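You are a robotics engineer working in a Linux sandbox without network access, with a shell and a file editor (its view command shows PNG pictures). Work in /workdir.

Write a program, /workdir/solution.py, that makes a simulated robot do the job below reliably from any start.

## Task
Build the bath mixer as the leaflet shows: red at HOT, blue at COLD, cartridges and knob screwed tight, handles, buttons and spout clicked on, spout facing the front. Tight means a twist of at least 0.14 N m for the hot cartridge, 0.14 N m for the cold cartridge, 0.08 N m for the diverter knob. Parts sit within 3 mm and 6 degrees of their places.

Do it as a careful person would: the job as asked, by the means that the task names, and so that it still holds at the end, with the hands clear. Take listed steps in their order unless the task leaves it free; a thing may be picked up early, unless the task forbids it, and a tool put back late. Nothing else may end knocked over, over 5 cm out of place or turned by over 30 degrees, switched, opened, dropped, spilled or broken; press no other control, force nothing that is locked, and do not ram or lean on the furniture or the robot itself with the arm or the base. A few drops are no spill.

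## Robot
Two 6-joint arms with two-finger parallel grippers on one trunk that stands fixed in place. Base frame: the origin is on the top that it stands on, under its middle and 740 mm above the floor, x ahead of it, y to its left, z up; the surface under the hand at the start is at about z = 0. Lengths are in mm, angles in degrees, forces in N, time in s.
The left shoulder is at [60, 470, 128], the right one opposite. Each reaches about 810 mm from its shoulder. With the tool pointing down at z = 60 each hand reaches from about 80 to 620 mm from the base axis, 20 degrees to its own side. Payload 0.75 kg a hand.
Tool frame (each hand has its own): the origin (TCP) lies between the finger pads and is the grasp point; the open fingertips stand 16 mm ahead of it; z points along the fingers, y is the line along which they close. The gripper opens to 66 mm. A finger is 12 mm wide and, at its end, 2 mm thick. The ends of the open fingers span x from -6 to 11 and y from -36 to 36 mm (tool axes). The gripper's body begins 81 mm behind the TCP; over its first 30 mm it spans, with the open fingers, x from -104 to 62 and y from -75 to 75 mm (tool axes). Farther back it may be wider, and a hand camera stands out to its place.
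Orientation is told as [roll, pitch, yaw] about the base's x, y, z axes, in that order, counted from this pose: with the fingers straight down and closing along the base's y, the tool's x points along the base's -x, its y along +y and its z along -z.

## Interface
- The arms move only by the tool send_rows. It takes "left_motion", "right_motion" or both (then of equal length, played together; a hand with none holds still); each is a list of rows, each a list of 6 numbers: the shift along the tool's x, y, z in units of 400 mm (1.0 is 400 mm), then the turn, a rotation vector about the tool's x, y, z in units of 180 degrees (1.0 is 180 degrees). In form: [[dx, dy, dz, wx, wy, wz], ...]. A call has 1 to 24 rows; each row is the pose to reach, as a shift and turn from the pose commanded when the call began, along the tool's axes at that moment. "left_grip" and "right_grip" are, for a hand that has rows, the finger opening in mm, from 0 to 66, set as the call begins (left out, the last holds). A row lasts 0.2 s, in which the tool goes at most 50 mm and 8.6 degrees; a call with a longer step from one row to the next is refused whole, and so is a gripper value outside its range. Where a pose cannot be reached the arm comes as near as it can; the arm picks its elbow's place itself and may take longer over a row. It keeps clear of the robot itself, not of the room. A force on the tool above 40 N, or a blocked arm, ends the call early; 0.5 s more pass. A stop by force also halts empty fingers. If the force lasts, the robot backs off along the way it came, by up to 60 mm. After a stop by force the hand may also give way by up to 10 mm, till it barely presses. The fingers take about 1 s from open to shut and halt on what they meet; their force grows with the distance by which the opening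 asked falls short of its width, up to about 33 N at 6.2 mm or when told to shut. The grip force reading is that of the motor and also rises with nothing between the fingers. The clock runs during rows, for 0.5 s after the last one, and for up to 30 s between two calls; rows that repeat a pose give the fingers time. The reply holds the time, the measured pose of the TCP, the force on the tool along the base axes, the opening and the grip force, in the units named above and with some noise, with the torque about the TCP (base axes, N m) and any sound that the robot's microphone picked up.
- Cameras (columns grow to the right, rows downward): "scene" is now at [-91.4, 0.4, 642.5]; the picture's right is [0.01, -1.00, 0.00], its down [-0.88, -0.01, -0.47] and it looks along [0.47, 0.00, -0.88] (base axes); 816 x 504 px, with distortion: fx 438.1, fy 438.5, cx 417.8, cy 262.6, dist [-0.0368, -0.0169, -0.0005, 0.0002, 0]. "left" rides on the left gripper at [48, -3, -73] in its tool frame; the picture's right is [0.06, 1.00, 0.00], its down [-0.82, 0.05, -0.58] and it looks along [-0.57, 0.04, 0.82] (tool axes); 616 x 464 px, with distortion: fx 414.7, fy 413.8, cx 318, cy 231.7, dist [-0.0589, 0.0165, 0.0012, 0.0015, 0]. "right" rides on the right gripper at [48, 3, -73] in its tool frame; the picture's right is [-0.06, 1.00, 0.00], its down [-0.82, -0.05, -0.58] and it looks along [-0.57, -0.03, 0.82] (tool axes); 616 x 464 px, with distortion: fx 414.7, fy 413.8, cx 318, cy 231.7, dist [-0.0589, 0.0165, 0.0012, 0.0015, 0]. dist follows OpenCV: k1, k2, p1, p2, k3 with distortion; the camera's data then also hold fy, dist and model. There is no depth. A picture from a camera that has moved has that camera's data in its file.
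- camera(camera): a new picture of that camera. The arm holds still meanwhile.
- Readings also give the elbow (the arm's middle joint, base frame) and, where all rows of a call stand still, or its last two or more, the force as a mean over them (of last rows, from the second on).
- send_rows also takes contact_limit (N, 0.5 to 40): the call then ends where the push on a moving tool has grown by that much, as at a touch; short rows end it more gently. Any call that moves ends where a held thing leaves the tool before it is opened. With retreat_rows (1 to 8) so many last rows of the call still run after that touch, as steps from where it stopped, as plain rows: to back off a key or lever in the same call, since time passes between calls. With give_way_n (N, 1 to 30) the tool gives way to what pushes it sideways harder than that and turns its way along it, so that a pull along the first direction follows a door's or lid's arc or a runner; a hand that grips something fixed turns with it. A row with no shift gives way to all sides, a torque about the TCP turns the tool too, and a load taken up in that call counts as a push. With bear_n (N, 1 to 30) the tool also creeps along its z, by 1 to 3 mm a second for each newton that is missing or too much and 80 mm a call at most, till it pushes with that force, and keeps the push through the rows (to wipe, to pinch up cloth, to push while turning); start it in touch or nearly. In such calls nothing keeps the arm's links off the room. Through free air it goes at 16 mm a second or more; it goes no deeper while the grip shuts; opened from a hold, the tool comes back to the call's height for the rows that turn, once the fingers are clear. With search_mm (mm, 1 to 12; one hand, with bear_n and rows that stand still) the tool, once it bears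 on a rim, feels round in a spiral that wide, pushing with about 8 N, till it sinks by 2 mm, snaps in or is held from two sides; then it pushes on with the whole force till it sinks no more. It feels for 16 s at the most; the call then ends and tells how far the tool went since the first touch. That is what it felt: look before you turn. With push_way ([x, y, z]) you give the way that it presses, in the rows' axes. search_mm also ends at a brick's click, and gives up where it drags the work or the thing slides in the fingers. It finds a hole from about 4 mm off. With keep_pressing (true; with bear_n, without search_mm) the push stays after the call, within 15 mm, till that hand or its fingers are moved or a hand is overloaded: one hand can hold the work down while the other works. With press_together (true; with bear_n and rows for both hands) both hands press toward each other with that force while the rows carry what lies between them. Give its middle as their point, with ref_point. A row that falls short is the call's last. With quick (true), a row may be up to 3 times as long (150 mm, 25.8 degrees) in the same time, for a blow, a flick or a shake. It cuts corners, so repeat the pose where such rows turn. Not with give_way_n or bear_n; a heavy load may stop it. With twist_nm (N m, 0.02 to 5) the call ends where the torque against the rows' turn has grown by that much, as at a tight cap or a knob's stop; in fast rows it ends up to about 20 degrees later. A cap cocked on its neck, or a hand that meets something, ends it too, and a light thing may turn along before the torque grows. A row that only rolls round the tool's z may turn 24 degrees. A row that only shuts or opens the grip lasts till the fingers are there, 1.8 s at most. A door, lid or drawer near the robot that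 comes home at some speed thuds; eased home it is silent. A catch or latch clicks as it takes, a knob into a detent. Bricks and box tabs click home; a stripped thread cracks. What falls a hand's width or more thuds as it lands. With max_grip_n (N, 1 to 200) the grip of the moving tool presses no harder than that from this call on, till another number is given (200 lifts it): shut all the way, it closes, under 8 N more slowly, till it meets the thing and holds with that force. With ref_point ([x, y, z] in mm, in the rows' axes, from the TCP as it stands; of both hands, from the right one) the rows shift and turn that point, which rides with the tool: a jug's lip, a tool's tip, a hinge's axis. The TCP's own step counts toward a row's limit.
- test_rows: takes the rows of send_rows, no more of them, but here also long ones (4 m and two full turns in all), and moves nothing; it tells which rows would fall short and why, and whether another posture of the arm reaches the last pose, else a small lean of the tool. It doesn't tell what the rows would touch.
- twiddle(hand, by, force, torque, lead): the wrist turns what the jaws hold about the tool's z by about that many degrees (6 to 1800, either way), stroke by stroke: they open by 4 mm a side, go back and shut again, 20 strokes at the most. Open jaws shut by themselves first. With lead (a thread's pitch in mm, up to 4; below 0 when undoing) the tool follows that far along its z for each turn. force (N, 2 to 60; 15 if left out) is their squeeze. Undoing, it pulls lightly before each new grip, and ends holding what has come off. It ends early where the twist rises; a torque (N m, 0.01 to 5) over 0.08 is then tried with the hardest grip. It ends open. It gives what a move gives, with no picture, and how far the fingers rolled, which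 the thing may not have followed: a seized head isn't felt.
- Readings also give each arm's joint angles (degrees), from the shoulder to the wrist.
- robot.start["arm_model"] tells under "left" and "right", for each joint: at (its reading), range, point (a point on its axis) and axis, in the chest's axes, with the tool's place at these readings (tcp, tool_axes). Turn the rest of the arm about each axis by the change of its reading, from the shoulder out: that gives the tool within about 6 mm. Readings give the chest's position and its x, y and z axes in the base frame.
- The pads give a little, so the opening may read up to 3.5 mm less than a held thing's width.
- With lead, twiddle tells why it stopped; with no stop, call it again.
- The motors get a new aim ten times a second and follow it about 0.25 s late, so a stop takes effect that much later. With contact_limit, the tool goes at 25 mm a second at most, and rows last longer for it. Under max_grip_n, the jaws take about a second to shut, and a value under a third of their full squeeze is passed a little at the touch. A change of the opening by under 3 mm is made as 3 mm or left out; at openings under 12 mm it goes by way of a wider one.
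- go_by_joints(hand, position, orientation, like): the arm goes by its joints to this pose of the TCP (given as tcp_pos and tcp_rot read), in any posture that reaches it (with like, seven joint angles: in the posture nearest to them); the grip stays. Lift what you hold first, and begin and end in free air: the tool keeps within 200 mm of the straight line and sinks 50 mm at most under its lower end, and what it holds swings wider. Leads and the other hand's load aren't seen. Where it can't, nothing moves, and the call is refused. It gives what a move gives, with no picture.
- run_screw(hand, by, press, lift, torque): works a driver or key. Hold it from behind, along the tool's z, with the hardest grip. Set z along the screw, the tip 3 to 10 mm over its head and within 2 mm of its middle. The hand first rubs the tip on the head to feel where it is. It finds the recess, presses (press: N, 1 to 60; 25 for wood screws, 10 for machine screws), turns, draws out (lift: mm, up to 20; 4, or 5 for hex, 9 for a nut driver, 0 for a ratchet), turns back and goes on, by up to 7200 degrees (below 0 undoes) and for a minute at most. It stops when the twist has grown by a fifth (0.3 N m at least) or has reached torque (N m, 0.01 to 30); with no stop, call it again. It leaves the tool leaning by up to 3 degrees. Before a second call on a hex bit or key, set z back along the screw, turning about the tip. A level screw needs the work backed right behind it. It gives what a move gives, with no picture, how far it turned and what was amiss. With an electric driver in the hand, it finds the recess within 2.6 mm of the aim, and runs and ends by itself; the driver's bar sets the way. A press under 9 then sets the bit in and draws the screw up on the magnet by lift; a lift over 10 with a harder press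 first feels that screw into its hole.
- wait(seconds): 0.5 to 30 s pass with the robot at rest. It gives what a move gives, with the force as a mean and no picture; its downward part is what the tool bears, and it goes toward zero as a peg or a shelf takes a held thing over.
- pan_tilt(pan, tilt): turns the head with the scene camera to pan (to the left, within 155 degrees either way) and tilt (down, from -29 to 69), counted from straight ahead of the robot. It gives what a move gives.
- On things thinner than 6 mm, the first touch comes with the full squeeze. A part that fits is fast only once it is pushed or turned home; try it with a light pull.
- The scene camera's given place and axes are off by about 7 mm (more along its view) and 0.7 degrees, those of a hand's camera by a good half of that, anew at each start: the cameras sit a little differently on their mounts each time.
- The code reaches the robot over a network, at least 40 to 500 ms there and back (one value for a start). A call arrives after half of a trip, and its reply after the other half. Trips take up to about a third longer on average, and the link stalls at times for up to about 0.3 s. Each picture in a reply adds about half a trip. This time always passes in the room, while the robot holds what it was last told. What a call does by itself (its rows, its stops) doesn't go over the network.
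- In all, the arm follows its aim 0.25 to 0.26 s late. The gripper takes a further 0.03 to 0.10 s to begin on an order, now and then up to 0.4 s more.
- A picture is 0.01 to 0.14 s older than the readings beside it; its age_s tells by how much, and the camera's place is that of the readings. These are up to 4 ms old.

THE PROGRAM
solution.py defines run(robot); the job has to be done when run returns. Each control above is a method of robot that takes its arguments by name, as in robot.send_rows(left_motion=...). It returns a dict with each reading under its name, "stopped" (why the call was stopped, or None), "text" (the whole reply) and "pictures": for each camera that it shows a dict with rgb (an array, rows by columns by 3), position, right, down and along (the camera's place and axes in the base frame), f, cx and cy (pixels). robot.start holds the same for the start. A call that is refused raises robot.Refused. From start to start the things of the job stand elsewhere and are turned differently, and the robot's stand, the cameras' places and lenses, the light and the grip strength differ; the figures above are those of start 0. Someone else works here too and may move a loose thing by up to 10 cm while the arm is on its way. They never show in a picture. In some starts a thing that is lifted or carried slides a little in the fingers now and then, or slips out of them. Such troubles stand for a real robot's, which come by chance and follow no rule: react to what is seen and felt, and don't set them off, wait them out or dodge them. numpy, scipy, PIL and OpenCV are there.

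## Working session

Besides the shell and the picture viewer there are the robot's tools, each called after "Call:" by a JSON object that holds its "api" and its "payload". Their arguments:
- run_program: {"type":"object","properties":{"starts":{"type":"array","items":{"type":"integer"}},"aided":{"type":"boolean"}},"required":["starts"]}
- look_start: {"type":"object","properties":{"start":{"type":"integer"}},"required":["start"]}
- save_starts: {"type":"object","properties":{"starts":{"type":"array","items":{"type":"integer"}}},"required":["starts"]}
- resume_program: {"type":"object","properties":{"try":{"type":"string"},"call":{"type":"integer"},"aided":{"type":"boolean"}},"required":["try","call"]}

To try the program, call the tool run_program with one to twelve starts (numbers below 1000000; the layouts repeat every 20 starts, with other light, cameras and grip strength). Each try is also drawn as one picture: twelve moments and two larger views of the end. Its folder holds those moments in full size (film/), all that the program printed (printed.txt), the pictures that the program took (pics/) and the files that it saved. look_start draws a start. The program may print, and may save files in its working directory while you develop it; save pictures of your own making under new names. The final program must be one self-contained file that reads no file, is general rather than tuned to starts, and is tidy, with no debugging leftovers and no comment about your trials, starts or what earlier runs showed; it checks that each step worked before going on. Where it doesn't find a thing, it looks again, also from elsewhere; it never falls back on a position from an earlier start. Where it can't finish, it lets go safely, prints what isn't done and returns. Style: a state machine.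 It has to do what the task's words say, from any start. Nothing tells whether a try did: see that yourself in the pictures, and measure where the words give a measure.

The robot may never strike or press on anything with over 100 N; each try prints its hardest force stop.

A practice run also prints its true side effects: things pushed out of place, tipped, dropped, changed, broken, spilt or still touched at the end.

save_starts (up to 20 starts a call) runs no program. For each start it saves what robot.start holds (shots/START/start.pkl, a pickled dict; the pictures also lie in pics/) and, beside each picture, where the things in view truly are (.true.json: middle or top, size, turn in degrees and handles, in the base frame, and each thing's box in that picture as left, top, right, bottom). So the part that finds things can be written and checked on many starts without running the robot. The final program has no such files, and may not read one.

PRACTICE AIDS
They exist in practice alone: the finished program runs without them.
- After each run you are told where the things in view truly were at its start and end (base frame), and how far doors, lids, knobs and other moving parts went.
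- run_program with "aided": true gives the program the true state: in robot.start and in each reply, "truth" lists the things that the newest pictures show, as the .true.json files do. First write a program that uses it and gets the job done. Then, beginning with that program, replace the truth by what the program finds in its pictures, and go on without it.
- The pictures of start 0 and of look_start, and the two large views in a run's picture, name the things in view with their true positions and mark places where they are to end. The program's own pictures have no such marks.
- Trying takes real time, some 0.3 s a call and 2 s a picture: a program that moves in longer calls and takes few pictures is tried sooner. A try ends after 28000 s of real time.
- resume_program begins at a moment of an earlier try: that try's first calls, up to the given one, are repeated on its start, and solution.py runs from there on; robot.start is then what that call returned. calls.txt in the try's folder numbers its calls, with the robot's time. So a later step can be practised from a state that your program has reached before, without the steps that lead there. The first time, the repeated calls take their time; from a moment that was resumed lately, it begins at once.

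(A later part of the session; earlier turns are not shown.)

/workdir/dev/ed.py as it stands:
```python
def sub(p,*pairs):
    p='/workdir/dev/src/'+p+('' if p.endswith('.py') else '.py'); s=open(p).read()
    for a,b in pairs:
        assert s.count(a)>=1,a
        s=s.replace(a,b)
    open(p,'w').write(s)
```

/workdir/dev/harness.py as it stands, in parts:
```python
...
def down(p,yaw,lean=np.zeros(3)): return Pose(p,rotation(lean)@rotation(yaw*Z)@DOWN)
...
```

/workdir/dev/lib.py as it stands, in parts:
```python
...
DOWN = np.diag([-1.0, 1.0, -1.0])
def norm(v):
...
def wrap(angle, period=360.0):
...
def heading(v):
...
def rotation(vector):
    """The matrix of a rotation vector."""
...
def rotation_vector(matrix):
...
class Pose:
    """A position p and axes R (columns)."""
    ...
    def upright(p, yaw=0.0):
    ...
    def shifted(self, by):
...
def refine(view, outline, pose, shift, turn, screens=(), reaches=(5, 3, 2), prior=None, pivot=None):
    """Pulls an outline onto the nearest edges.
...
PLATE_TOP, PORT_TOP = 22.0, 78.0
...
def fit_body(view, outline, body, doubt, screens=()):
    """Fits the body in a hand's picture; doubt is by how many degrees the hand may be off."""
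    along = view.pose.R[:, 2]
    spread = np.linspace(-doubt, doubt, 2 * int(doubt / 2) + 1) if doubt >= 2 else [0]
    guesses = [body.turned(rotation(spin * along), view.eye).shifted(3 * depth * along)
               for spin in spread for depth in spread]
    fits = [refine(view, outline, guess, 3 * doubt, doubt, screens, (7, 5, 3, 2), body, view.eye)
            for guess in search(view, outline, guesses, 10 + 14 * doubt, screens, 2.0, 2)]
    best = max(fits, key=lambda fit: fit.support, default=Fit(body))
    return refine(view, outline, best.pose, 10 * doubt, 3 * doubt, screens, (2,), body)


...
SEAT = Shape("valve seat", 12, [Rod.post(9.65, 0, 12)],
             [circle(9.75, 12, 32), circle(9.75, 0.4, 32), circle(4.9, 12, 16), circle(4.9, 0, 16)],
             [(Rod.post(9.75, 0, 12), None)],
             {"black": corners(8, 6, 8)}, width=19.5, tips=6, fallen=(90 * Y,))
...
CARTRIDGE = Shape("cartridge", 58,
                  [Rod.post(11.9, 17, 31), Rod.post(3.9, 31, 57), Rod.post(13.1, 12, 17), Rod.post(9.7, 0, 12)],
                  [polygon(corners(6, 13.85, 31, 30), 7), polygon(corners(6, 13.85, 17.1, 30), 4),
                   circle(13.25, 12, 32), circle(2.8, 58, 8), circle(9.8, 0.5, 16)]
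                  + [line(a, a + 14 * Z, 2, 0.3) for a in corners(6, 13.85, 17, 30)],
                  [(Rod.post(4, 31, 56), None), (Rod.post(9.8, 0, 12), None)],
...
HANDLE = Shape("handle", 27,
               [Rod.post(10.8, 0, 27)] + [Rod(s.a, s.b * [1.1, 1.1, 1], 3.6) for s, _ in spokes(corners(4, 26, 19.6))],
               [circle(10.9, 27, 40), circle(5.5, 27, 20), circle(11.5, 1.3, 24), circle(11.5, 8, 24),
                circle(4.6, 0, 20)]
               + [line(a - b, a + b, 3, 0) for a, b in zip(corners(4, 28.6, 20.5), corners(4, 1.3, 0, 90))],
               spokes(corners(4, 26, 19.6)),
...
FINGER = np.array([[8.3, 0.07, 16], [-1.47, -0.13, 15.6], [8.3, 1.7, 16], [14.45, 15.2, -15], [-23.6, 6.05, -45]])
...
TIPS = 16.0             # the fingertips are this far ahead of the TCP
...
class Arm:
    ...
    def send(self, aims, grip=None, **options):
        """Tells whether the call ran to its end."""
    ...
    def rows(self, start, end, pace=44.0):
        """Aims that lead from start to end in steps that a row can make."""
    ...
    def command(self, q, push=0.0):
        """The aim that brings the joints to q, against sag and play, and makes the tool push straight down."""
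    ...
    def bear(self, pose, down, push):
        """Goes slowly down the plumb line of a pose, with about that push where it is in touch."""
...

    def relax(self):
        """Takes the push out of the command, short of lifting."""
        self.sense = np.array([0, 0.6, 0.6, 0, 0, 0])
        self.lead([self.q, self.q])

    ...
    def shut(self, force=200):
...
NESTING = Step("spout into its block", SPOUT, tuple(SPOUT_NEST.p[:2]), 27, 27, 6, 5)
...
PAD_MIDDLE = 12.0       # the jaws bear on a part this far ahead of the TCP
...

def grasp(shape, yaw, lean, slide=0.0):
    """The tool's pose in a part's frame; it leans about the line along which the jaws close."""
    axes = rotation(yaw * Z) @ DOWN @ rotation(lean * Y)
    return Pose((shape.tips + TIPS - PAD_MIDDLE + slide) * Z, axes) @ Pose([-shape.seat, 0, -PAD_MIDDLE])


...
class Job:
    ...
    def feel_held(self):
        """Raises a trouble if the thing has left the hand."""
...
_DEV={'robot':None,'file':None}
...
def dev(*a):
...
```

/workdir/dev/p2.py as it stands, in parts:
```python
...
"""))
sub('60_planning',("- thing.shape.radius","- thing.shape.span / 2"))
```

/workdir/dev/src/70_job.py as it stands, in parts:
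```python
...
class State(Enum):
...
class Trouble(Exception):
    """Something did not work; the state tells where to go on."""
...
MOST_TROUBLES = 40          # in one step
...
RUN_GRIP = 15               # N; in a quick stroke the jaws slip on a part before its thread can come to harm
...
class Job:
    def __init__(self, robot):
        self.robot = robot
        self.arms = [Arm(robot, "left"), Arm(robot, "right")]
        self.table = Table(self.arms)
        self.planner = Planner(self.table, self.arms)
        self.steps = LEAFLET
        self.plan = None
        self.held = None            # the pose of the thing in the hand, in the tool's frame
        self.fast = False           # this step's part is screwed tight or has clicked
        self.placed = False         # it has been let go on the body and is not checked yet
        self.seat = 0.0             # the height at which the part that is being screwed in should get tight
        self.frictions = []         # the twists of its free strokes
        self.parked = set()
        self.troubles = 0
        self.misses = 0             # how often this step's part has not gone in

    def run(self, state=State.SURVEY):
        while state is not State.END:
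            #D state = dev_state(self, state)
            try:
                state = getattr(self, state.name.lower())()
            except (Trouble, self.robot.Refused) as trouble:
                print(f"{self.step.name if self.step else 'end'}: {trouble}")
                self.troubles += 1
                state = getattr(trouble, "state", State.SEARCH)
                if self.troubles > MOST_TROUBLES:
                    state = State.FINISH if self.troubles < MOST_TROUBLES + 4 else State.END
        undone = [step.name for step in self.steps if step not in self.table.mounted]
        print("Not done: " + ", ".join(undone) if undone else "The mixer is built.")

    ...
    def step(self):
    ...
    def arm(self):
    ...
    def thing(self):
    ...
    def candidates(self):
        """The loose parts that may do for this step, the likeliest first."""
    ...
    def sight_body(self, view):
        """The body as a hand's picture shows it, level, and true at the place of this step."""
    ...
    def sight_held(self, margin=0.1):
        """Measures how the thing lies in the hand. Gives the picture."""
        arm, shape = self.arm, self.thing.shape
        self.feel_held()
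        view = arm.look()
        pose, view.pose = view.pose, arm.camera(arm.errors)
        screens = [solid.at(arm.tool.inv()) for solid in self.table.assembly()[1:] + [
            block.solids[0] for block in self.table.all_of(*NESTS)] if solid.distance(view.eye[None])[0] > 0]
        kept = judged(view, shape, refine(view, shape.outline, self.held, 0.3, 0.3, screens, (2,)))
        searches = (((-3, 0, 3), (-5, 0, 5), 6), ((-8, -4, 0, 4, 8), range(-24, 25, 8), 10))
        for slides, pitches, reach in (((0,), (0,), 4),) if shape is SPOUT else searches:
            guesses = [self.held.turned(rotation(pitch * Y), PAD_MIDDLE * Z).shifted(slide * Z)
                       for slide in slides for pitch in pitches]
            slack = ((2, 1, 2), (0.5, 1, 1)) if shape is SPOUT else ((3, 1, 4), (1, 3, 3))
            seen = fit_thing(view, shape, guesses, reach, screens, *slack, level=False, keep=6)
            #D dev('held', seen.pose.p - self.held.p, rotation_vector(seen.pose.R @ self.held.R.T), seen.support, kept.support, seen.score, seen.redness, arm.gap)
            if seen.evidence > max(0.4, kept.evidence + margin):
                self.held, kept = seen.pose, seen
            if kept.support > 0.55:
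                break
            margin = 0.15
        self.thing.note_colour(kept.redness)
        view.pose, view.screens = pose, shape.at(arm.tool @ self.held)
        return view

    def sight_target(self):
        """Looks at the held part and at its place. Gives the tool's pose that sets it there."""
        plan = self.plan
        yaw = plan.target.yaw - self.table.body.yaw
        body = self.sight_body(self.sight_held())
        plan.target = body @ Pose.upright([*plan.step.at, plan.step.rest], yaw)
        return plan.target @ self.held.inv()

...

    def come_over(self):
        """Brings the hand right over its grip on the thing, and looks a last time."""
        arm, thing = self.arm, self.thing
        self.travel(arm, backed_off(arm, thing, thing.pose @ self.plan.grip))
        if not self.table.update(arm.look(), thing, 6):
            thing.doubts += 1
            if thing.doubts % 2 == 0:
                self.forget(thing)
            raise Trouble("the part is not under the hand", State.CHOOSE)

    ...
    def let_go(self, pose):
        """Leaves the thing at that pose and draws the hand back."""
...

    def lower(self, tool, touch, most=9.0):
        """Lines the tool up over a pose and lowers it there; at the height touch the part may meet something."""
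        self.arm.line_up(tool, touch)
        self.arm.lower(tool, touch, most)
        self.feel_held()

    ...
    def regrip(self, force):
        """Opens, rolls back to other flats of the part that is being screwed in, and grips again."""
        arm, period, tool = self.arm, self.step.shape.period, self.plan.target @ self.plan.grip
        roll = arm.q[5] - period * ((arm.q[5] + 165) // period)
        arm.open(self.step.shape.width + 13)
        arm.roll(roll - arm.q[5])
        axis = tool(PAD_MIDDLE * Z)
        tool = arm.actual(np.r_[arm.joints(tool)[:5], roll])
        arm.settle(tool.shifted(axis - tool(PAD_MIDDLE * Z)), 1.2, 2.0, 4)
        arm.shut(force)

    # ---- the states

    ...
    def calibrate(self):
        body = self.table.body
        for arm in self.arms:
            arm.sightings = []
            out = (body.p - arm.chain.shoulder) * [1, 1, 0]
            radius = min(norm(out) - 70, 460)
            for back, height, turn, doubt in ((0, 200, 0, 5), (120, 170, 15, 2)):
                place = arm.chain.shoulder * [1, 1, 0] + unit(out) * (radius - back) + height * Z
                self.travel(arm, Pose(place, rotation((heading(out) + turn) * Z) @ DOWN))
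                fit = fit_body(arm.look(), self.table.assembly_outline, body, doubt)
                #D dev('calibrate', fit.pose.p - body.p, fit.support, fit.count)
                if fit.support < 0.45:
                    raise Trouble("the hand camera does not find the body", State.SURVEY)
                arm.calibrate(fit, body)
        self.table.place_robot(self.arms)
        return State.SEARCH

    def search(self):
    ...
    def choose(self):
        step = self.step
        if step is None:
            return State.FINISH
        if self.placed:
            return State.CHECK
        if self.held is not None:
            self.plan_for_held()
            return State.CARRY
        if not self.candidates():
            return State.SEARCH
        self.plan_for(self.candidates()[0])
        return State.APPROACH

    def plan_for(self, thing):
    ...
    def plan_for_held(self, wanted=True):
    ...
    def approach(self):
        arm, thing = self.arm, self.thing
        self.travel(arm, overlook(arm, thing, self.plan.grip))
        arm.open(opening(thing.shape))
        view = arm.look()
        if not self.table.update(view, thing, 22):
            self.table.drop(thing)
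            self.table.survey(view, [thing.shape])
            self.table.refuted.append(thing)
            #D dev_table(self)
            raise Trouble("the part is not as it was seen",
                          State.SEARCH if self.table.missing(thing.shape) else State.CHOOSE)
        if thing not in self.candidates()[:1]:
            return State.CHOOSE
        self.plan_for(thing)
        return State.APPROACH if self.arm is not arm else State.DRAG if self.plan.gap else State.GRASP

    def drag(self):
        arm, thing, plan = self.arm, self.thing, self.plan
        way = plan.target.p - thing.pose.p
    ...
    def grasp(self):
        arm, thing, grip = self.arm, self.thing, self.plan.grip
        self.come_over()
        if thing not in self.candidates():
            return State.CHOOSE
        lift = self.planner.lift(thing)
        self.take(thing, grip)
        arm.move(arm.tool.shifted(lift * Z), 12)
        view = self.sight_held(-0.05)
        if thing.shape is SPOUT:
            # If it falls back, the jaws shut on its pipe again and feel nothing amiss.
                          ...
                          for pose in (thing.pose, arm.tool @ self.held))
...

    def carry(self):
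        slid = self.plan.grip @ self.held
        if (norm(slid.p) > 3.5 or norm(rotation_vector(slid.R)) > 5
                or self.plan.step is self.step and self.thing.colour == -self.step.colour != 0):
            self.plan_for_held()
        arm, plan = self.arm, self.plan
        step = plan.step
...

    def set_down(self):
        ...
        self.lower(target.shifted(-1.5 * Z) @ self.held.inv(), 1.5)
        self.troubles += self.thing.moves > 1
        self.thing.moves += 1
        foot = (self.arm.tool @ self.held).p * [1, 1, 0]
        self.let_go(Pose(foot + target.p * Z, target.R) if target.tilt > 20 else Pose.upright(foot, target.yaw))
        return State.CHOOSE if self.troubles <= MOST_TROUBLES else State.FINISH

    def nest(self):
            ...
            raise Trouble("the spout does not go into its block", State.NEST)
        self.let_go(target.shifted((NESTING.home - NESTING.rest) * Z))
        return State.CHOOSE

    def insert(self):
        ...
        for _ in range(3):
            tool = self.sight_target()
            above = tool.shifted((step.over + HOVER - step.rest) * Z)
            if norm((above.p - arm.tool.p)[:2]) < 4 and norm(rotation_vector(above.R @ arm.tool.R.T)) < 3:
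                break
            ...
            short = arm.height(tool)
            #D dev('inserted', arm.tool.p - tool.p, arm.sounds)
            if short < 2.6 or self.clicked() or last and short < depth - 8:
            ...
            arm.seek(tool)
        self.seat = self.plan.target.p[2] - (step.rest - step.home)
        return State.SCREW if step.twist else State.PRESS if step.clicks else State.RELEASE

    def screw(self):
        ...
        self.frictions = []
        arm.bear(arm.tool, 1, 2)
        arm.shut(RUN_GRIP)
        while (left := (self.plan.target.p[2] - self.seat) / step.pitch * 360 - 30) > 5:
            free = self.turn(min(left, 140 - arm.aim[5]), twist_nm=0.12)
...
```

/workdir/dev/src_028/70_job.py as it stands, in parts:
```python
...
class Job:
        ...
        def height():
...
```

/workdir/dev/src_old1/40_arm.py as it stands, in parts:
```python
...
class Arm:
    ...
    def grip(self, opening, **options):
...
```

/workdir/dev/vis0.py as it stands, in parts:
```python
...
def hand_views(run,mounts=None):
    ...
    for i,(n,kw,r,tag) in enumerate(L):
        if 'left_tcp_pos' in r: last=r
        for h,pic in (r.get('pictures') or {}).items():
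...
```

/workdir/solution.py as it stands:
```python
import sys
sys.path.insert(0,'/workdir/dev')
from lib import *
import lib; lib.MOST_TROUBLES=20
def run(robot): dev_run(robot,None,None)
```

View /workdir/pics/a.png

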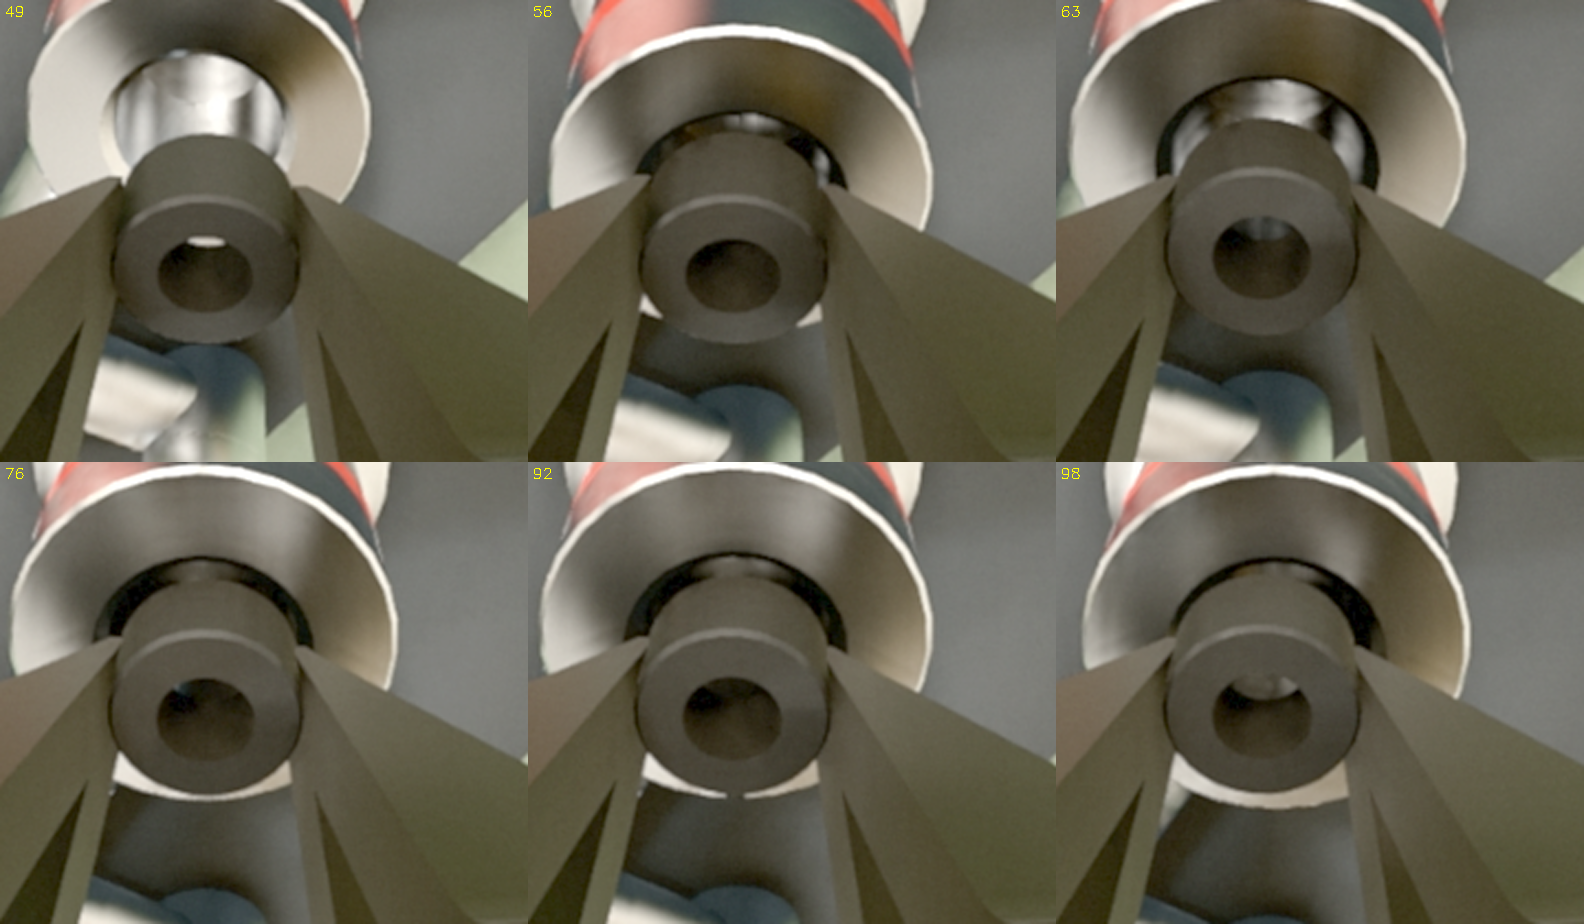

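```bash
cd /workdir/dev; cp -r src src_044; cat > /tmp/p.py <<'E'
from ed import sub
sub('30_body',('''    fits = [refine(view, outline, guess, 3 * doubt, doubt, screens, (7, 5, 3, 2), body, view.eye)
            for guess in search(view, outline, guesses, 10 + 14 * doubt, screens, 2.0, 2)]
''','''    reaches = (12, 8, 5, 3, 2) if doubt > 2 else (7, 5, 3, 2)
    fits = [refine(view, outline, guess, 3 * doubt, doubt, screens, reaches, body, view.eye)
            for guess in search(view, outline, guesses, 10 + 14 * doubt, screens, 2.0, 2 + doubt // 2)]
'''))
sub('40_arm',('''    def relax(self):
        """Takes the push out of the command, short of lifting."""
        self.sense = np.array([0, 0.6, 0.6, 0, 0, 0])
''','''    def relax(self, droop=0.6):
        """Takes the push out of the command, and all but that share of what makes up for the play on the way down."""
        self.sense = np.array([0, droop, droop, 0, 0, 0])
'''))
sub('60_planning',('''def grasp(shape, yaw, lean, slide=0.0):
    """The tool's pose in a part's frame; it leans about the line along which the jaws close."""
    axes = rotation(yaw * Z) @ DOWN @ rotation(lean * Y)
    return Pose((shape.tips + TIPS - PAD_MIDDLE + slide) * Z, axes) @ Pose([-shape.seat, 0, -PAD_MIDDLE])
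''','''def seated(shape, axes, slide=0.0):
    """The tool's pose in a part's frame, when it has these axes and the part sits well between its pads."""
    return Pose((shape.tips + TIPS - PAD_MIDDLE + slide) * Z, axes) @ Pose([-shape.seat, 0, -PAD_MIDDLE])


def grasp(shape, yaw, lean, slide=0.0):
    """A grip in which the tool leans about the line along which the jaws close."""
    return seated(shape, rotation(yaw * Z) @ DOWN @ rotation(lean * Y), slide)
'''))
sub('70_job',
('''        self.parked = set()
''','''        self.parked = set()
        self.onlookers = set()      # the arms that have had a look at the chosen part
'''),
('''            margin = 0.15
''','''            margin = max(margin, 0.15)
'''),
('''    def sight_target(self):''','''    def sight_target(self, margin=0.1):'''),
('self.sight_body(self.sight_held())','self.sight_body(self.sight_held(margin))'),
('"""Measures how the thing lies in the hand. Gives the picture."""','"""Measures how the thing lies in the hand; a new pose has to fit better by that margin. Gives the picture."""'),
('''    def come_over(self):''','''    def has_slid(self):
        slid = self.plan.grip @ self.held
        return norm(slid.p) > 3.5 or norm(rotation_vector(slid.R)) > 5

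    def come_over(self):'''),
('''    def lower(self, tool, touch, most=9.0):
        """Lines''','''    def leave(self, pose):
        """Lets go of a thing on its way. Gives the state to go on with; from the third stop on, each is a trouble."""
        self.troubles += self.thing.moves > 1
        self.thing.moves += 1
        self.let_go(pose)
        return State.CHOOSE if self.troubles <= MOST_TROUBLES else State.FINISH

    def lower(self, tool, touch, most=9.0):
        """Lines'''),
('''        self.troubles += self.thing.moves > 1
        self.thing.moves += 1
        foot = (self.arm.tool @ self.held).p * [1, 1, 0]
        self.let_go(Pose(foot + target.p * Z, target.R) if target.tilt > 20 else Pose.upright(foot, target.yaw))
        return State.CHOOSE if self.troubles <= MOST_TROUBLES else State.FINISH
''','''        foot = (self.arm.tool @ self.held).p * [1, 1, 0]
        return self.leave(Pose(foot + target.p * Z, target.R) if target.tilt > 20 else Pose.upright(foot, target.yaw))
'''),
('''        self.let_go(target.shifted((NESTING.home - NESTING.rest) * Z))
        return State.CHOOSE
''','''        return self.leave(target.shifted((NESTING.home - NESTING.rest) * Z))
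'''),
('''1.2, 2.0, 4)
        arm.shut(force)
''','''1.2, 2.0, 4)
        arm.relax(0.1)
        arm.shut(force)
'''),
('''((0, 200, 0, 5), (120, 170, 15, 2))''','''((0, 200, 0, 7), (120, 170, 15, 3))'''),
('''rotation((heading(out) + turn) * Z) @ DOWN))
                fit''','''rotation((heading(out) + turn + wrap(17 * self.troubles, 60)) * Z) @ DOWN))
                fit'''),
('if fit.support < 0.45:','if fit.support < 0.5:'),
('''        self.plan_for(self.candidates()[0])
''','''        self.plan_for(self.candidates()[0])
        self.onlookers = set()
'''),
('''        if thing not in self.candidates()[:1]:
            return State.CHOOSE
        self.plan_for(thing)
        return State.APPROACH if self.arm is not arm else State.DRAG if self.plan.gap else State.GRASP
''','''        if thing not in self.candidates()[:1]:
            self.troubles += 1
            return State.CHOOSE
        self.onlookers.add(arm)
        self.plan_for(thing)
        return State.APPROACH if self.arm not in self.onlookers else State.DRAG if self.plan.gap else State.GRASP
'''),
('''        if thing not in self.candidates():
            return State.CHOOSE
''','''        if thing not in self.candidates():
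            raise Trouble("the part has the other colour", State.CHOOSE)
'''),
('''        slid = self.plan.grip @ self.held
        if (norm(slid.p) > 3.5 or norm(rotation_vector(slid.R)) > 5
                or self.plan.step is self.step and self.thing.colour == -self.step.colour != 0):
            self.plan_for_held()
''','''        if self.has_slid() or self.plan.step is self.step and self.thing.colour == -self.step.colour != 0:
            self.plan_for_held(wanted=not self.step.twist)
'''),
('''            tool = self.sight_target()
            short = arm.height(tool)
''','''            # A black seat cannot be measured in its dark bore, and the fingertips may meet the port before it is down.
            tool = self.sight_target(1 if step.shape is SEAT else 0.1)
            short = min(arm.height(tool), arm.tool(FINGER)[:, 2].min() - PORT_TOP)
'''),
("dev('inserted', arm.tool.p - tool.p, arm.sounds)","dev('inserted', arm.tool.p - tool.p, short, arm.sounds)"),
('''        self.seat = self.plan.target.p[2] - (step.rest - step.home)
''','''        self.seat = self.plan.target.p[2] - (step.rest - step.home)
        self.plan.grip = seated(step.shape, self.plan.grip.R)
'''),
('''        arm.bear(arm.tool, 1, 2)
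        arm.shut(RUN_GRIP)
''','''        if self.has_slid():
            self.regrip(RUN_GRIP)
        arm.bear(arm.tool, 1, 2)
        arm.shut(RUN_GRIP)
'''),
('''                state = getattr(trouble, "state", State.SEARCH)
                if self.troubles > MOST_TROUBLES:
                    state = State.FINISH if self.troubles < MOST_TROUBLES + 4 else State.END
''','''                state = getattr(trouble, "state", State.SEARCH)
                if self.troubles > MOST_TROUBLES:
                    state = State.FINISH if self.troubles < MOST_TROUBLES + 8 else State.END
'''),
('''        if step is None:
            return State.FINISH''','''        if step is None or self.troubles > MOST_TROUBLES:
            return State.FINISH'''),
('''Gives the state to go on with; from the third stop on, each is a trouble."""''','''From the third stop on, each counts as a trouble."""'''),
('''        self.let_go(pose)
        return State.CHOOSE if self.troubles <= MOST_TROUBLES else State.FINISH
''','''        self.let_go(pose)
'''),
('''        return self.leave(Pose(foot + target.p * Z, target.R) if target.tilt > 20 else Pose.upright(foot, target.yaw))
''','''        self.leave(Pose(foot + target.p * Z, target.R) if target.tilt > 20 else Pose.upright(foot, target.yaw))
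        return State.CHOOSE
'''),
('''        return self.leave(target.shifted((NESTING.home - NESTING.rest) * Z))
''','''        self.leave(target.shifted((NESTING.home - NESTING.rest) * Z))
        return State.CHOOSE
'''),
)
E
PYTHONPATH=. python3 /tmp/p.py; python3 build.py; awk 'length>120 && !/#D/{print FILENAME": "FNR}' src/*.py; grep -n "def choose" -A16 src/70_job.py
```

```text
389:    def choose(self):
390-        step = self.step
391-        if step is None or self.troubles > MOST_TROUBLES:
392-            return State.FINISH
393-        if self.placed:
394-            return State.CHECK
395-        if self.held is not None:
396-            self.plan_for_held()
397-            return State.CARRY
398-        if not self.candidates():
399-            return State.SEARCH
400-        self.plan_for(self.candidates()[0])
401-        self.onlookers = set()
402-        return State.APPROACH
403-
404-    def plan_for(self, thing):
405-        while plan := self.planner.mounting(self.step, thing) or self.planner.dragging(thing):
```

```bash
cd /workdir/dev; cat > e48.py <<'E'
import lib, builtins
lib.MOST_TROUBLES=14
class Slippy(Job):
    """practice harness: lets each part fall once on its way, and skips a step that fails"""
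    def carry(self):
        if self.step.name in self.fell or self.troubles>lib.MOST_TROUBLES or self.plan.step is not self.step and self.rng.random()<.5: return super().carry()
        self.fell.add(self.step.name); whole=lib.route; rest=[]
        def cut(arm,goal,solids,load=None):
            legs=whole(arm,goal,solids,load)
            if load is None or legs is None: return legs
            path=[q for leg in legs for q in leg]; k=self.rng.integers(1,max(len(path)-1,2)); rest.extend(path[k:k+2])
            return [path[:k]]
        lib.route=cut
        try: super().carry()
        finally: lib.route=whole
        arm=self.arm; aims=[arm.aim]
        for q in rest: aims+=arm.rows(aims[-1],arm.command(q),32)
        dev('DROP',(arm.tool@self.held).p); arm.send(aims[1:8] or aims,66); arm.shut(); self.feel_held()
    def finish(self):
        if self.step and self.held is None:
            print('SKIP',self.step.name); gone=self.step
            self.steps=[s for s in self.steps if s in self.table.mounted or s is not gone and not(s.at==gone.at and gone.shape in (CARTRIDGE,HANDLE))]
            self.troubles=0; self.placed=False; return State.CHOOSE
        return super().finish()
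def run(robot):
    from base import Log
    robot=lib._DEV['robot']=Log(robot); job=Slippy(robot); job.fell=set()
    job.rng=np.random.default_rng(int(abs(robot.start['left_tcp_pos'][0])*10))
    lib.print=lambda *a,**k:(builtins.print(*a,**k),None if k else dev('PRINT',*a))
    job.run()
E
python3 build.py e48.py
```

```text
(no output)
```

Call:
{"api": "run_program", "payload": {"starts": [0,3,6,8,11,14], "aided": true}}

```text
start 0: the program ran to its end; ended at 3573 s after 1750 calls; force stops 0; side effects: wj spout was dropped, not set down; wj hot handle was dropped, not set down; wj collar was dropped, not set down; wj hot shroud was dropped, not set down; wj cold handle was dropped, not set down; picture: runs/045_start0/film.png
truly, at the start (base frame, mm): valve seat middle [215.0, 263.0, 6.0], turned 162.0 degrees; valve shroud middle [194.0, 44.0, 14.0], turned 112.0 degrees; valve seat middle [307.0, 92.0, 6.0], turned -126.0 degrees; valve shroud middle [171.0, -77.0, 14.0], turned 25.0 degrees; spout collar middle [205.0, -167.0, 6.0], turned 15.0 degrees; hot cartridge middle [308.0, 306.0, 35.0], turned -97.0 degrees; hot cross handle middle [128.0, 258.0, 14.0], turned -54.0 degrees; hot index button middle [295.0, 202.0, 20.0], turned -97.0 degrees; cold cartridge middle [301.0, 252.0, 35.0], turned -97.0 degrees; cold cross handle middle [175.0, 145.0, 14.0], turned -108.0 degrees; cold index button middle [289.0, 158.0, 20.0], turned -97.0 degrees; bath spout middle [325.0, -335.0, 62.0], turned -108.0 degrees; diverter knob middle [219.0, -390.0, 15.0], turned -146.0 degrees; bath mixer body middle [320.0, -100.0, 42.0], turned -90.0 degrees; cartridge block middle [298.0, 232.0, 9.0], turned -97.0 degrees; spout block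 middle [327.0, -336.0, 36.0], turned -108.0 degrees
truly, at the end (base frame, mm): valve shroud middle [307.0, -191.0, 92.0], turned 51.0 degrees; valve shroud middle [308.0, -9.0, 92.0], turned -112.0 degrees; spout collar middle [308.0, -99.0, 84.0], turned 34.0 degrees; hot cross handle middle [308.0, -10.0, 122.0], turned 89.0 degrees; hot index button middle [308.0, -9.0, 137.0], turned 88.0 degrees; cold cross handle middle [308.0, -190.0, 122.0], turned 91.0 degrees; cold index button middle [308.0, -190.0, 137.0], turned -41.0 degrees; bath spout middle [289.0, -356.0, 14.0], turned 10.0 degrees; diverter knob middle [363.0, -100.0, 85.0], turned 0.0 degrees; spout block middle [338.0, -338.0, 36.0], turned -107.0 degrees
hot valve seat: the part slipped out of the hand
hot valve seat: mounted
cold valve seat: the part slipped out of the hand
cold valve seat: mounted
hot cartridge: the part slipped out of the hand
hot cartridge: the part had to be drawn clear
hot cartridge: the part had to be drawn clear
hot cartridge: the part is not as it was seen
hot cartridge: the part had to be drawn clear
hot cartridge: mounted
cold cartridge: the part slipped out of the hand
cold cartridge: mounted
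hot shroud: the part slipped out of the hand
hot shroud: mounted
cold shroud: the part slipped out of the hand
cold shroud: mounted
diverter knob: the part slipped out of the hand
diverter knob: mounted
hot handle: the part slipped out of the hand
hot handle: mounted
cold handle: the part slipped out of the hand
cold handle: mounted
hot button: the part slipped out of the hand
hot button: mounted
cold button: the part is not under the hand
cold button: the part is not as it was seen
cold button: the part slipped out of the hand
cold button: the part had to be drawn clear
cold button: the part is not as it was seen
cold button: mounted
collar: the part slipped out of the hand
collar: the part is not under the hand
collar: mounted
spout: the part slipped out of the hand
spout: the block is not where it was
spout: the spout does not go into its block
spout: the block is not where it was
spout: the block is not where it was
spout: the block is not where it was
spout: the block is not where it was
spout: the block is not where it was
spout: the block is not where it was
spout: the block is not where it was
spout: the block is not where it was
spout: the block is not where it was
spout: the part slipped out of the hand
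spout: the part is not in sight
SKIP spout
The mixer is built.

start 3: the program ran to its end; ended at 4463 s after 2102 calls; force stops 0; side effects: wj hot shroud on the floor; picture: runs/045_start3/film.png
truly, at the start (base frame, mm): valve seat middle [279.0, 541.0, 6.0], turned -140.0 degrees; valve shroud middle [563.0, 231.0, 14.0], turned -9.0 degrees; valve seat middle [139.0, -9.0, 6.0], turned 147.0 degrees; valve shroud middle [234.0, 350.0, 14.0], turned 127.0 degrees; spout collar middle [185.0, -162.0, 6.0], turned 178.0 degrees; hot cartridge middle [397.0, 417.0, 35.0], turned -91.0 degrees; hot cross handle middle [303.0, 245.0, 14.0], turned -79.0 degrees; hot index button middle [395.0, 312.0, 20.0], turned -91.0 degrees; cold cartridge middle [396.0, 362.0, 35.0], turned -91.0 degrees; cold cross handle middle [104.0, 180.0, 14.0], turned -84.0 degrees; cold index button middle [394.0, 267.0, 20.0], turned -91.0 degrees; bath spout middle [331.0, -281.0, 62.0], turned -79.0 degrees; diverter knob middle [85.0, -318.0, 15.0], turned 81.0 degrees; spout block middle [333.0, -280.0, 36.0], turned -79.0 degrees; cartridge block middle [395.0, 342.0, 9.0], turned -91.0 degrees; mixer leaflet middle [545.0, -91.0, 133.0], turned -84.0 degrees
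truly, at the end (base frame, mm): 
out of the hand
hot cartridge: the part is not on the body
hot cartridge: the part slipped out of the hand
hot cartridge: mounted
cold cartridge: the part slipped out of the hand
cold cartridge: mounted
hot shroud: the part is not as it was seen
hot shroud: the part slipped out of the hand
hot shroud: mounted
cold shroud: the part slipped out of the hand
cold shroud: the part is not as it was seen
cold shroud: the part is not in sight
cold shroud: the part is not under the hand
cold shroud: the part is not as it was seen
cold shroud: the part is not under the hand
cold shroud: the part is not under the hand
cold shroud: the part is not as it was seen
cold shroud: the part is not under the hand
cold shroud: the part is not as it was seen
cold shroud: the part is not under the hand
cold shroud: the part is not as it was seen
SKIP cold shroud
diverter knob: the part slipped out of the hand
diverter knob: the part slipped out of the hand
diverter knob: the part is not on the body
diverter knob: the part is not as it was seen
diverter knob: the part is not as it was seen
diverter knob: the part is not as it was seen
diverter knob: the part is not as it was seen
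diverter knob: the part is not as it was seen
diverter knob: the part is not as it was seen
diverter knob: the part is not as it was seen
diverter knob: the part is not as it was seen
diverter knob: no hand can take the part
SKIP diverter knob
hot handle: the part slipped out of the hand
hot handle: mounted
cold handle: the part slipped out of the hand
cold handle: the part is not on the body
cold handle: the part is not as it was seen
cold handle: the part is not as it was seen
cold handle: the part is not as it was seen
cold handle: the part is not as it was seen
cold handle: the part is not as it was seen
cold handle: the part is not as it was seen
cold handle: the part is not as it was seen
cold handle: the part is not as it was seen
cold handle: the part is not as it was seen
cold handle: the part is not as it was seen
cold handle: the part is not as it was seen
cold handle: the part is not as it was seen
cold handle: the part is not as it was seen
SKIP cold handle
hot button: the part slipped out of the hand
hot button: the part is not in sight
hot button: the part is not in sight
hot button: the part is not in sight
SKIP hot button
collar: the part slipped out of the hand
collar: mounted
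spout: the part slipped out of the hand
spout: the part stopped 17 mm short
spout: mounted
The mixer is built.

start 6: the program ran to its end; ended at 4257 s after 1855 calls; force stops 0; side effects: wj cold shroud was dropped, not set down; wj spout was dropped, not set down; wj hot handle was dropped, not set down; wj hot shroud was dropped, not set down; wj cold handle was dropped, not set down; picture: runs/045_start6/film.png
truly, at the start (base frame, mm): valve seat middle [306.0, 327.0, 6.0], turned -149.0 degrees; valve shroud middle [180.0, -134.0, 14.0], turned 84.0 degrees; valve seat middle [148.0, 172.0, 6.0], turned -118.0 degrees; valve shroud middle [523.0, 301.0, 14.0], turned 156.0 degrees; spout collar middle [179.0, -214.0, 6.0], turned 40.0 degrees; hot cartridge middle [351.0, 253.0, 35.0], turned -95.0 degrees; hot cross handle middle [190.0, 275.0, 14.0], turned -93.0 degrees; hot index button middle [341.0, 148.0, 20.0], turned -95.0 degrees; cold cartridge middle [345.0, 198.0, 35.0], turned -95.0 degrees; cold cross handle middle [237.0, 138.0, 14.0], turned 43.0 degrees; cold index button middle [337.0, 104.0, 20.0], turned -95.0 degrees; bath spout middle [390.0, -349.0, 62.0], turned -97.0 degrees; diverter knob middle [121.0, -313.0, 15.0], turned -113.0 degrees; bath mixer body middle [320.0, -100.0, 42.0], turned -90.0 degrees; cartridge block middle [344.0, 178.0, 9.0], turned -95.0 degrees; mixer leaflet middle [554.0, 23.0, 133.0], turned -89.0 degrees
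truly, at the end (base frame, mm): valve shroud middle [309.0, -190.0, 92.0], turned -17.0 degrees; valve shroud middle [308.0, -9.0, 92.0], turned 41.0 degrees; spout collar middle [354.0, -26.0, 28.0], turned 26.0 degrees; hot cartridge middle [308.0, -10.0, 95.0], turned -133.0 degrees; hot cross handle middle [238.0, 383.0, 14.0], turned 37.0 degrees; hot index button middle [340.0, 148.0, 20.0], turned -96.0 degrees; cold cross handle middle [308.0, -190.0, 122.0], turned 90.0 degrees; cold index button middle [308.0, -190.0, 137.0], turned 141.0 degrees; bath spout middle [266.0, -100.0, 123.0], turned -90.0 degrees; diverter knob middle [363.0, -100.0, 85.0], turned -33.0 degrees; spout block middle [390.0, -350.0, 36.0], turned -97.0 degrees
hot valve seat: the part slipped out of the hand
hot valve seat: mounted
cold valve seat: the part slipped out of the hand
cold valve seat: mounted
hot cartridge: the part slipped out of the hand
hot cartridge: mounted
cold cartridge: the part slipped out of the hand
cold cartridge: the part slipped out of the hand
cold cartridge: mounted
hot shroud: the part slipped out of the hand
hot shroud: mounted
cold shroud: the part slipped out of the hand
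cold shroud: mounted
diverter knob: the part slipped out of the hand
diverter knob: mounted
hot handle: the part slipped out of the hand
hot handle: the part is not as it was seen
hot handle: the part is not as it was seen
hot handle: the part is not as it was seen
hot handle: the part is not as it was seen
hot handle: the part is not as it was seen
hot handle: the part is not as it was seen
hot handle: the part is not as it was seen
hot handle: the part is not as it was seen
hot handle: the part is not as it was seen
hot handle: the part is not as it was seen
hot handle: the part is not as it was seen
hot handle: the part is not as it was seen
hot handle: the part is not as it was seen
SKIP hot handle
cold handle: the part slipped out of the hand
cold handle: the part is not on the body
cold handle: mounted
cold button: the part slipped out of the hand
cold button: mounted
collar: the part slipped out of the hand
collar: the part is 4 mm aside, -0 mm high, 0 degrees askew
collar: the part is not as it was seen
collar: mounted
spout: the part slipped out of the hand
spout: the part is not under the hand
spout: the part is not under the hand
spout: the part slipped out of the hand
spout: the part had to be drawn clear
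spout: the part stopped 21 mm short
spout: the part stopped 21 mm short
spout: the part stopped 21 mm short
spout: mounted
The mixer is built.

start 8: the program ran to its end; ended at 3312 s after 1683 calls; force stops 1, the hardest at 42 N; side effects: wj cold valve was dropped, not set down; wj spout was dropped, not set down; wj collar was dropped, not set down; wj hot valve was dropped, not set down; picture: runs/045_start8/film.png
truly, at the start (base frame, mm): valve seat middle [247.0, 3.0, 6.0], turned 74.0 degrees; valve shroud middle [479.0, 416.0, 14.0], turned -88.0 degrees; valve seat middle [281.0, 271.0, 6.0], turned 105.0 degrees; valve shroud middle [498.0, 215.0, 14.0], turned -103.0 degrees; spout collar middle [312.0, -412.0, 6.0], turned -32.0 degrees; hot cartridge middle [382.0, 371.0, 35.0], turned -104.0 degrees; hot cross handle middle [163.0, 341.0, 14.0], turned -104.0 degrees; hot index button middle [357.0, 269.0, 20.0], turned -104.0 degrees; cold cartridge middle [369.0, 317.0, 35.0], turned -104.0 degrees; cold cross handle middle [169.0, 249.0, 14.0], turned -94.0 degrees; cold index button middle [347.0, 225.0, 20.0], turned -104.0 degrees; bath spout middle [377.0, -257.0, 62.0], turned -72.0 degrees; diverter knob middle [193.0, -279.0, 15.0], turned 50.0 degrees; bath mixer body middle [370.0, 0.0, 42.0], turned -90.0 degrees; cartridge block middle [364.0, 298.0, 9.0], turned -104.0 degrees; spout block middle [379.0, -256.0, 36.0], turned -72.0 degrees
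truly, at the end (base frame, mm): valve shroud middle [359.0, 89.0, 92.0], turned -150.0 degrees; valve shroud middle [359.0, -90.0, 92.0], turned 148.0 degrees; spout collar middle [357.0, -1.0, 84.0], turned -78.0 degrees; hot cross handle middle [358.0, 90.0, 122.0], turned -91.0 degrees; hot index button middle [358.0, 90.0, 137.0], turned -154.0 degrees; cold cross handle middle [358.0, -90.0, 122.0], turned 89.0 degrees; cold index button middle [358.0, -90.0, 137.0], turned -169.0 degrees; bath spout middle [316.0, -1.0, 123.0], turned -89.0 degrees; diverter knob middle [413.0, 0.0, 85.0], turned -61.0 degrees
hot valve seat: the part slipped out of the hand
hot valve seat: mounted
cold valve seat: the part slipped out of the hand
cold valve seat: mounted
hot cartridge: the part slipped out of the hand
hot cartridge: mounted
cold cartridge: the part slipped out of the hand
cold cartridge: mounted
hot shroud: the part slipped out of the hand
hot shroud: mounted
cold shroud: the part slipped out of the hand
cold shroud: mounted
diverter knob: the part slipped out of the hand
diverter knob: mounted
hot handle: the part slipped out of the hand
hot handle: mounted
cold handle: the part slipped out of the hand
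cold handle: the part is not as it was seen
cold handle: the part is not as it was seen
cold handle: the part is not as it was seen
cold handle: the part is not as it was seen
cold handle: the part is not as it was seen
cold handle: the part is not as it was seen
cold handle: the part is not as it was seen
cold handle: the part is not as it was seen
cold handle: mounted
hot button: the part slipped out of the hand
hot button: the part had to be drawn clear
hot button: mounted
cold button: the part slipped out of the hand
cold button: mounted
collar: the part slipped out of the hand
collar: mounted
spout: the part did not come along
spout: the part slipped out of the hand
spout: mounted
The mixer is built.

start 11: the program ran to its end; ended at 3133 s after 1691 calls; force stops 0; side effects: none; picture: runs/045_start11/film.png
truly, at the start (base frame, mm): valve seat middle [381.0, 367.0, 6.0], turned -34.0 degrees; valve shroud middle [275.0, 249.0, 14.0], turned -118.0 degrees; valve seat middle [190.0, -87.0, 6.0], turned 152.0 degrees; valve shroud middle [515.0, -68.0, 14.0], turned -165.0 degrees; spout collar middle [196.0, -142.0, 6.0], turned 118.0 degrees; hot cartridge middle [420.0, 265.0, 35.0], turned -60.0 degrees; hot cross handle middle [197.0, 240.0, 14.0], turned 96.0 degrees; hot index button middle [472.0, 174.0, 20.0], turned -60.0 degrees; cold cartridge middle [447.0, 217.0, 35.0], turned -60.0 degrees; cold cross handle middle [315.0, 134.0, 14.0], turned -94.0 degrees; cold index button middle [495.0, 135.0, 20.0], turned -60.0 degrees; bath spout middle [480.0, -428.0, 62.0], turned -90.0 degrees; diverter knob middle [364.0, -429.0, 15.0], turned -71.0 degrees; bath mixer body middle [370.0, -150.0, 42.0], turned -90.0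 degrees; cartridge block middle [457.0, 200.0, 9.0], turned -60.0 degrees; spout block middle [482.0, -428.0, 36.0], turned -90.0 degrees
truly, at the end (base frame, mm): valve shroud middle [358.0, -60.0, 92.0], turned -80.0 degrees; valve shroud middle [358.0, -240.0, 92.0], turned -71.0 degrees; spout collar middle [358.0, -150.0, 84.0], turned 100.0 degrees; hot cross handle middle [358.0, -60.0, 122.0], turned 1.0 degrees; hot index button middle [358.0, -60.0, 137.0], turned 144.0 degrees; cold cross handle middle [358.0, -240.0, 122.0], turned 90.0 degrees; cold index button middle [358.0, -240.0, 137.0], turned -150.0 degrees; bath spout middle [340.0, -398.0, 13.0], turned -60.0 degrees; diverter knob middle [413.0, -150.0, 85.0], turned 147.0 degrees
hot valve seat: the part slipped out of the hand
hot valve seat: mounted
cold valve seat: the part slipped out of the hand
cold valve seat: the part had to be drawn clear
cold valve seat: mounted
hot cartridge: the part slipped out of the hand
hot cartridge: mounted
cold cartridge: the part slipped out of the hand
cold cartridge: mounted
hot shroud: the part slipped out of the hand
hot shroud: the part had to be drawn clear
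hot shroud: mounted
cold shroud: the part slipped out of the hand
cold shroud: the part had to be drawn clear
cold shroud: mounted
diverter knob: the part slipped out of the hand
diverter knob: no hand can take the part
diverter knob: mounted
hot handle: the part slipped out of the hand
hot handle: mounted
cold handle: the part slipped out of the hand
cold handle: mounted
hot button: the part slipped out of the hand
hot button: mounted
cold button: the part slipped out of the hand
cold button: mounted
collar: the part slipped out of the hand
collar: mounted
spout: the part is not under the hand
spout: the part slipped out of the hand
spout: the block is not where it was
spout: the block is not where it was
spout: the block is not where it was
spout: the block is not where it was
spout: the block is not where it was
spout: the block is not where it was
spout: the block is not where it was
spout: the block is not where it was
spout: the block is not where it was
spout: the block is not where it was
spout: the block is not where it was
spout: the block is not where it was
spout: the block is not where it was
SKIP spout
The mixer is built.

start 14: the program ran to its end; ended at 3865 s after 1705 calls; force stops 0; side effects: wj cold handle was dropped, not set down; wj hot handle was dropped, not set down; wj hot shroud was dropped, not set down; picture: runs/045_start14/film.png
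truly, at the start (base frame, mm): valve seat middle [396.0, 396.0, 6.0], turned 55.0 degrees; valve shroud middle [196.0, 72.0, 14.0], turned -159.0 degrees; valve seat middle [224.0, -14.0, 6.0], turned -13.0 degrees; valve shroud middle [235.0, -165.0, 14.0], turned 50.0 degrees; spout collar middle [191.0, -76.0, 6.0], turned -53.0 degrees; hot cartridge middle [409.0, 325.0, 35.0], turned -111.0 degrees; hot cross handle middle [239.0, 337.0, 14.0], turned -55.0 degrees; hot index button middle [371.0, 227.0, 20.0], turned -111.0 degrees; cold cartridge middle [389.0, 274.0, 35.0], turned -111.0 degrees; cold cross handle middle [215.0, 156.0, 14.0], turned -120.0 degrees; cold index button middle [354.0, 186.0, 20.0], turned -111.0 degrees; bath spout middle [486.0, -286.0, 62.0], turned -80.0 degrees; diverter knob middle [172.0, -389.0, 15.0], turned -112.0 degrees; bath mixer body middle [370.0, -50.0, 42.0], turned -90.0 degrees; cartridge block middle [382.0, 255.0, 9.0], turned -111.0 degrees; spout block middle [488.0, -286.0, 36.0], turned -80.0 degrees
truly, at the end (base frame, mm): valve shroud middle [285.0, 104.0, 24.0], turned -169.0 degrees; valve shroud middle [357.0, 39.0, 92.0], turned -87.0 degrees; spout collar middle [358.0, -50.0, 84.0], turned -71.0 degrees; hot cross handle middle [358.0, 40.0, 122.0], turned 179.0 degrees; cold cartridge middle [358.0, -140.0, 95.0], turned -12.0 degrees; cold cross handle middle [358.0, -140.0, 122.0], turned -91.0 degrees; cold index button middle [358.0, -140.0, 137.0], turned -175.0 degrees; bath spout middle [316.0, -50.0, 123.0], turned -90.0 degrees; diverter knob middle [413.0, -50.0, 85.0], turned 43.0 degrees
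hot valve seat: the part slipped out of the hand
hot valve seat: mounted
cold valve seat: the part slipped out of the hand
cold valve seat: mounted
hot cartridge: the part slipped out of the hand
hot cartridge: mounted
cold cartridge: the part slipped out of the hand
cold cartridge: mounted
hot shroud: the part slipped out of the hand
hot shroud: the part is not as it was seen
hot shroud: mounted
cold shroud: the part is not under the hand
cold shroud: the part is not as it was seen
cold shroud: the part is not under the hand
cold shroud: the part is not as it was seen
cold shroud: the part is not as it was seen
cold shroud: the part is not under the hand
cold shroud: the part is not as it was seen
cold shroud: the part is not as it was seen
cold shroud: the part is not as it was seen
cold shroud: the part is not as it was seen
cold shroud: the part is not under the hand
cold shroud: the part is not as it was seen
cold shroud: the part is not as it was seen
cold shroud: the part is not as it was seen
cold shroud: the part is not under the hand
SKIP cold shroud
diverter knob: the part slipped out of the hand
diverter knob: mounted
hot handle: the part slipped out of the hand
hot handle: mounted
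cold handle: the part slipped out of the hand
cold handle: the part is not in sight
cold handle: mounted
hot button: the part slipped out of the hand
hot button: no hand can take the part
hot button: no hand can take the part
hot button: no hand can take the part
hot button: no hand can take the part
hot button: no hand can take the part
hot button: no hand can take the part
hot button: no hand can take the part
hot button: the part is not in sight
hot button: no hand can take the part
hot button: no hand can take the part
SKIP hot button
cold button: the part slipped out of the hand
cold button: mounted
collar: the part slipped out of the hand
collar: mounted
spout: the part slipped out of the hand
spout: the part stopped 19 mm short
spout: mounted
The mixer is built.
```

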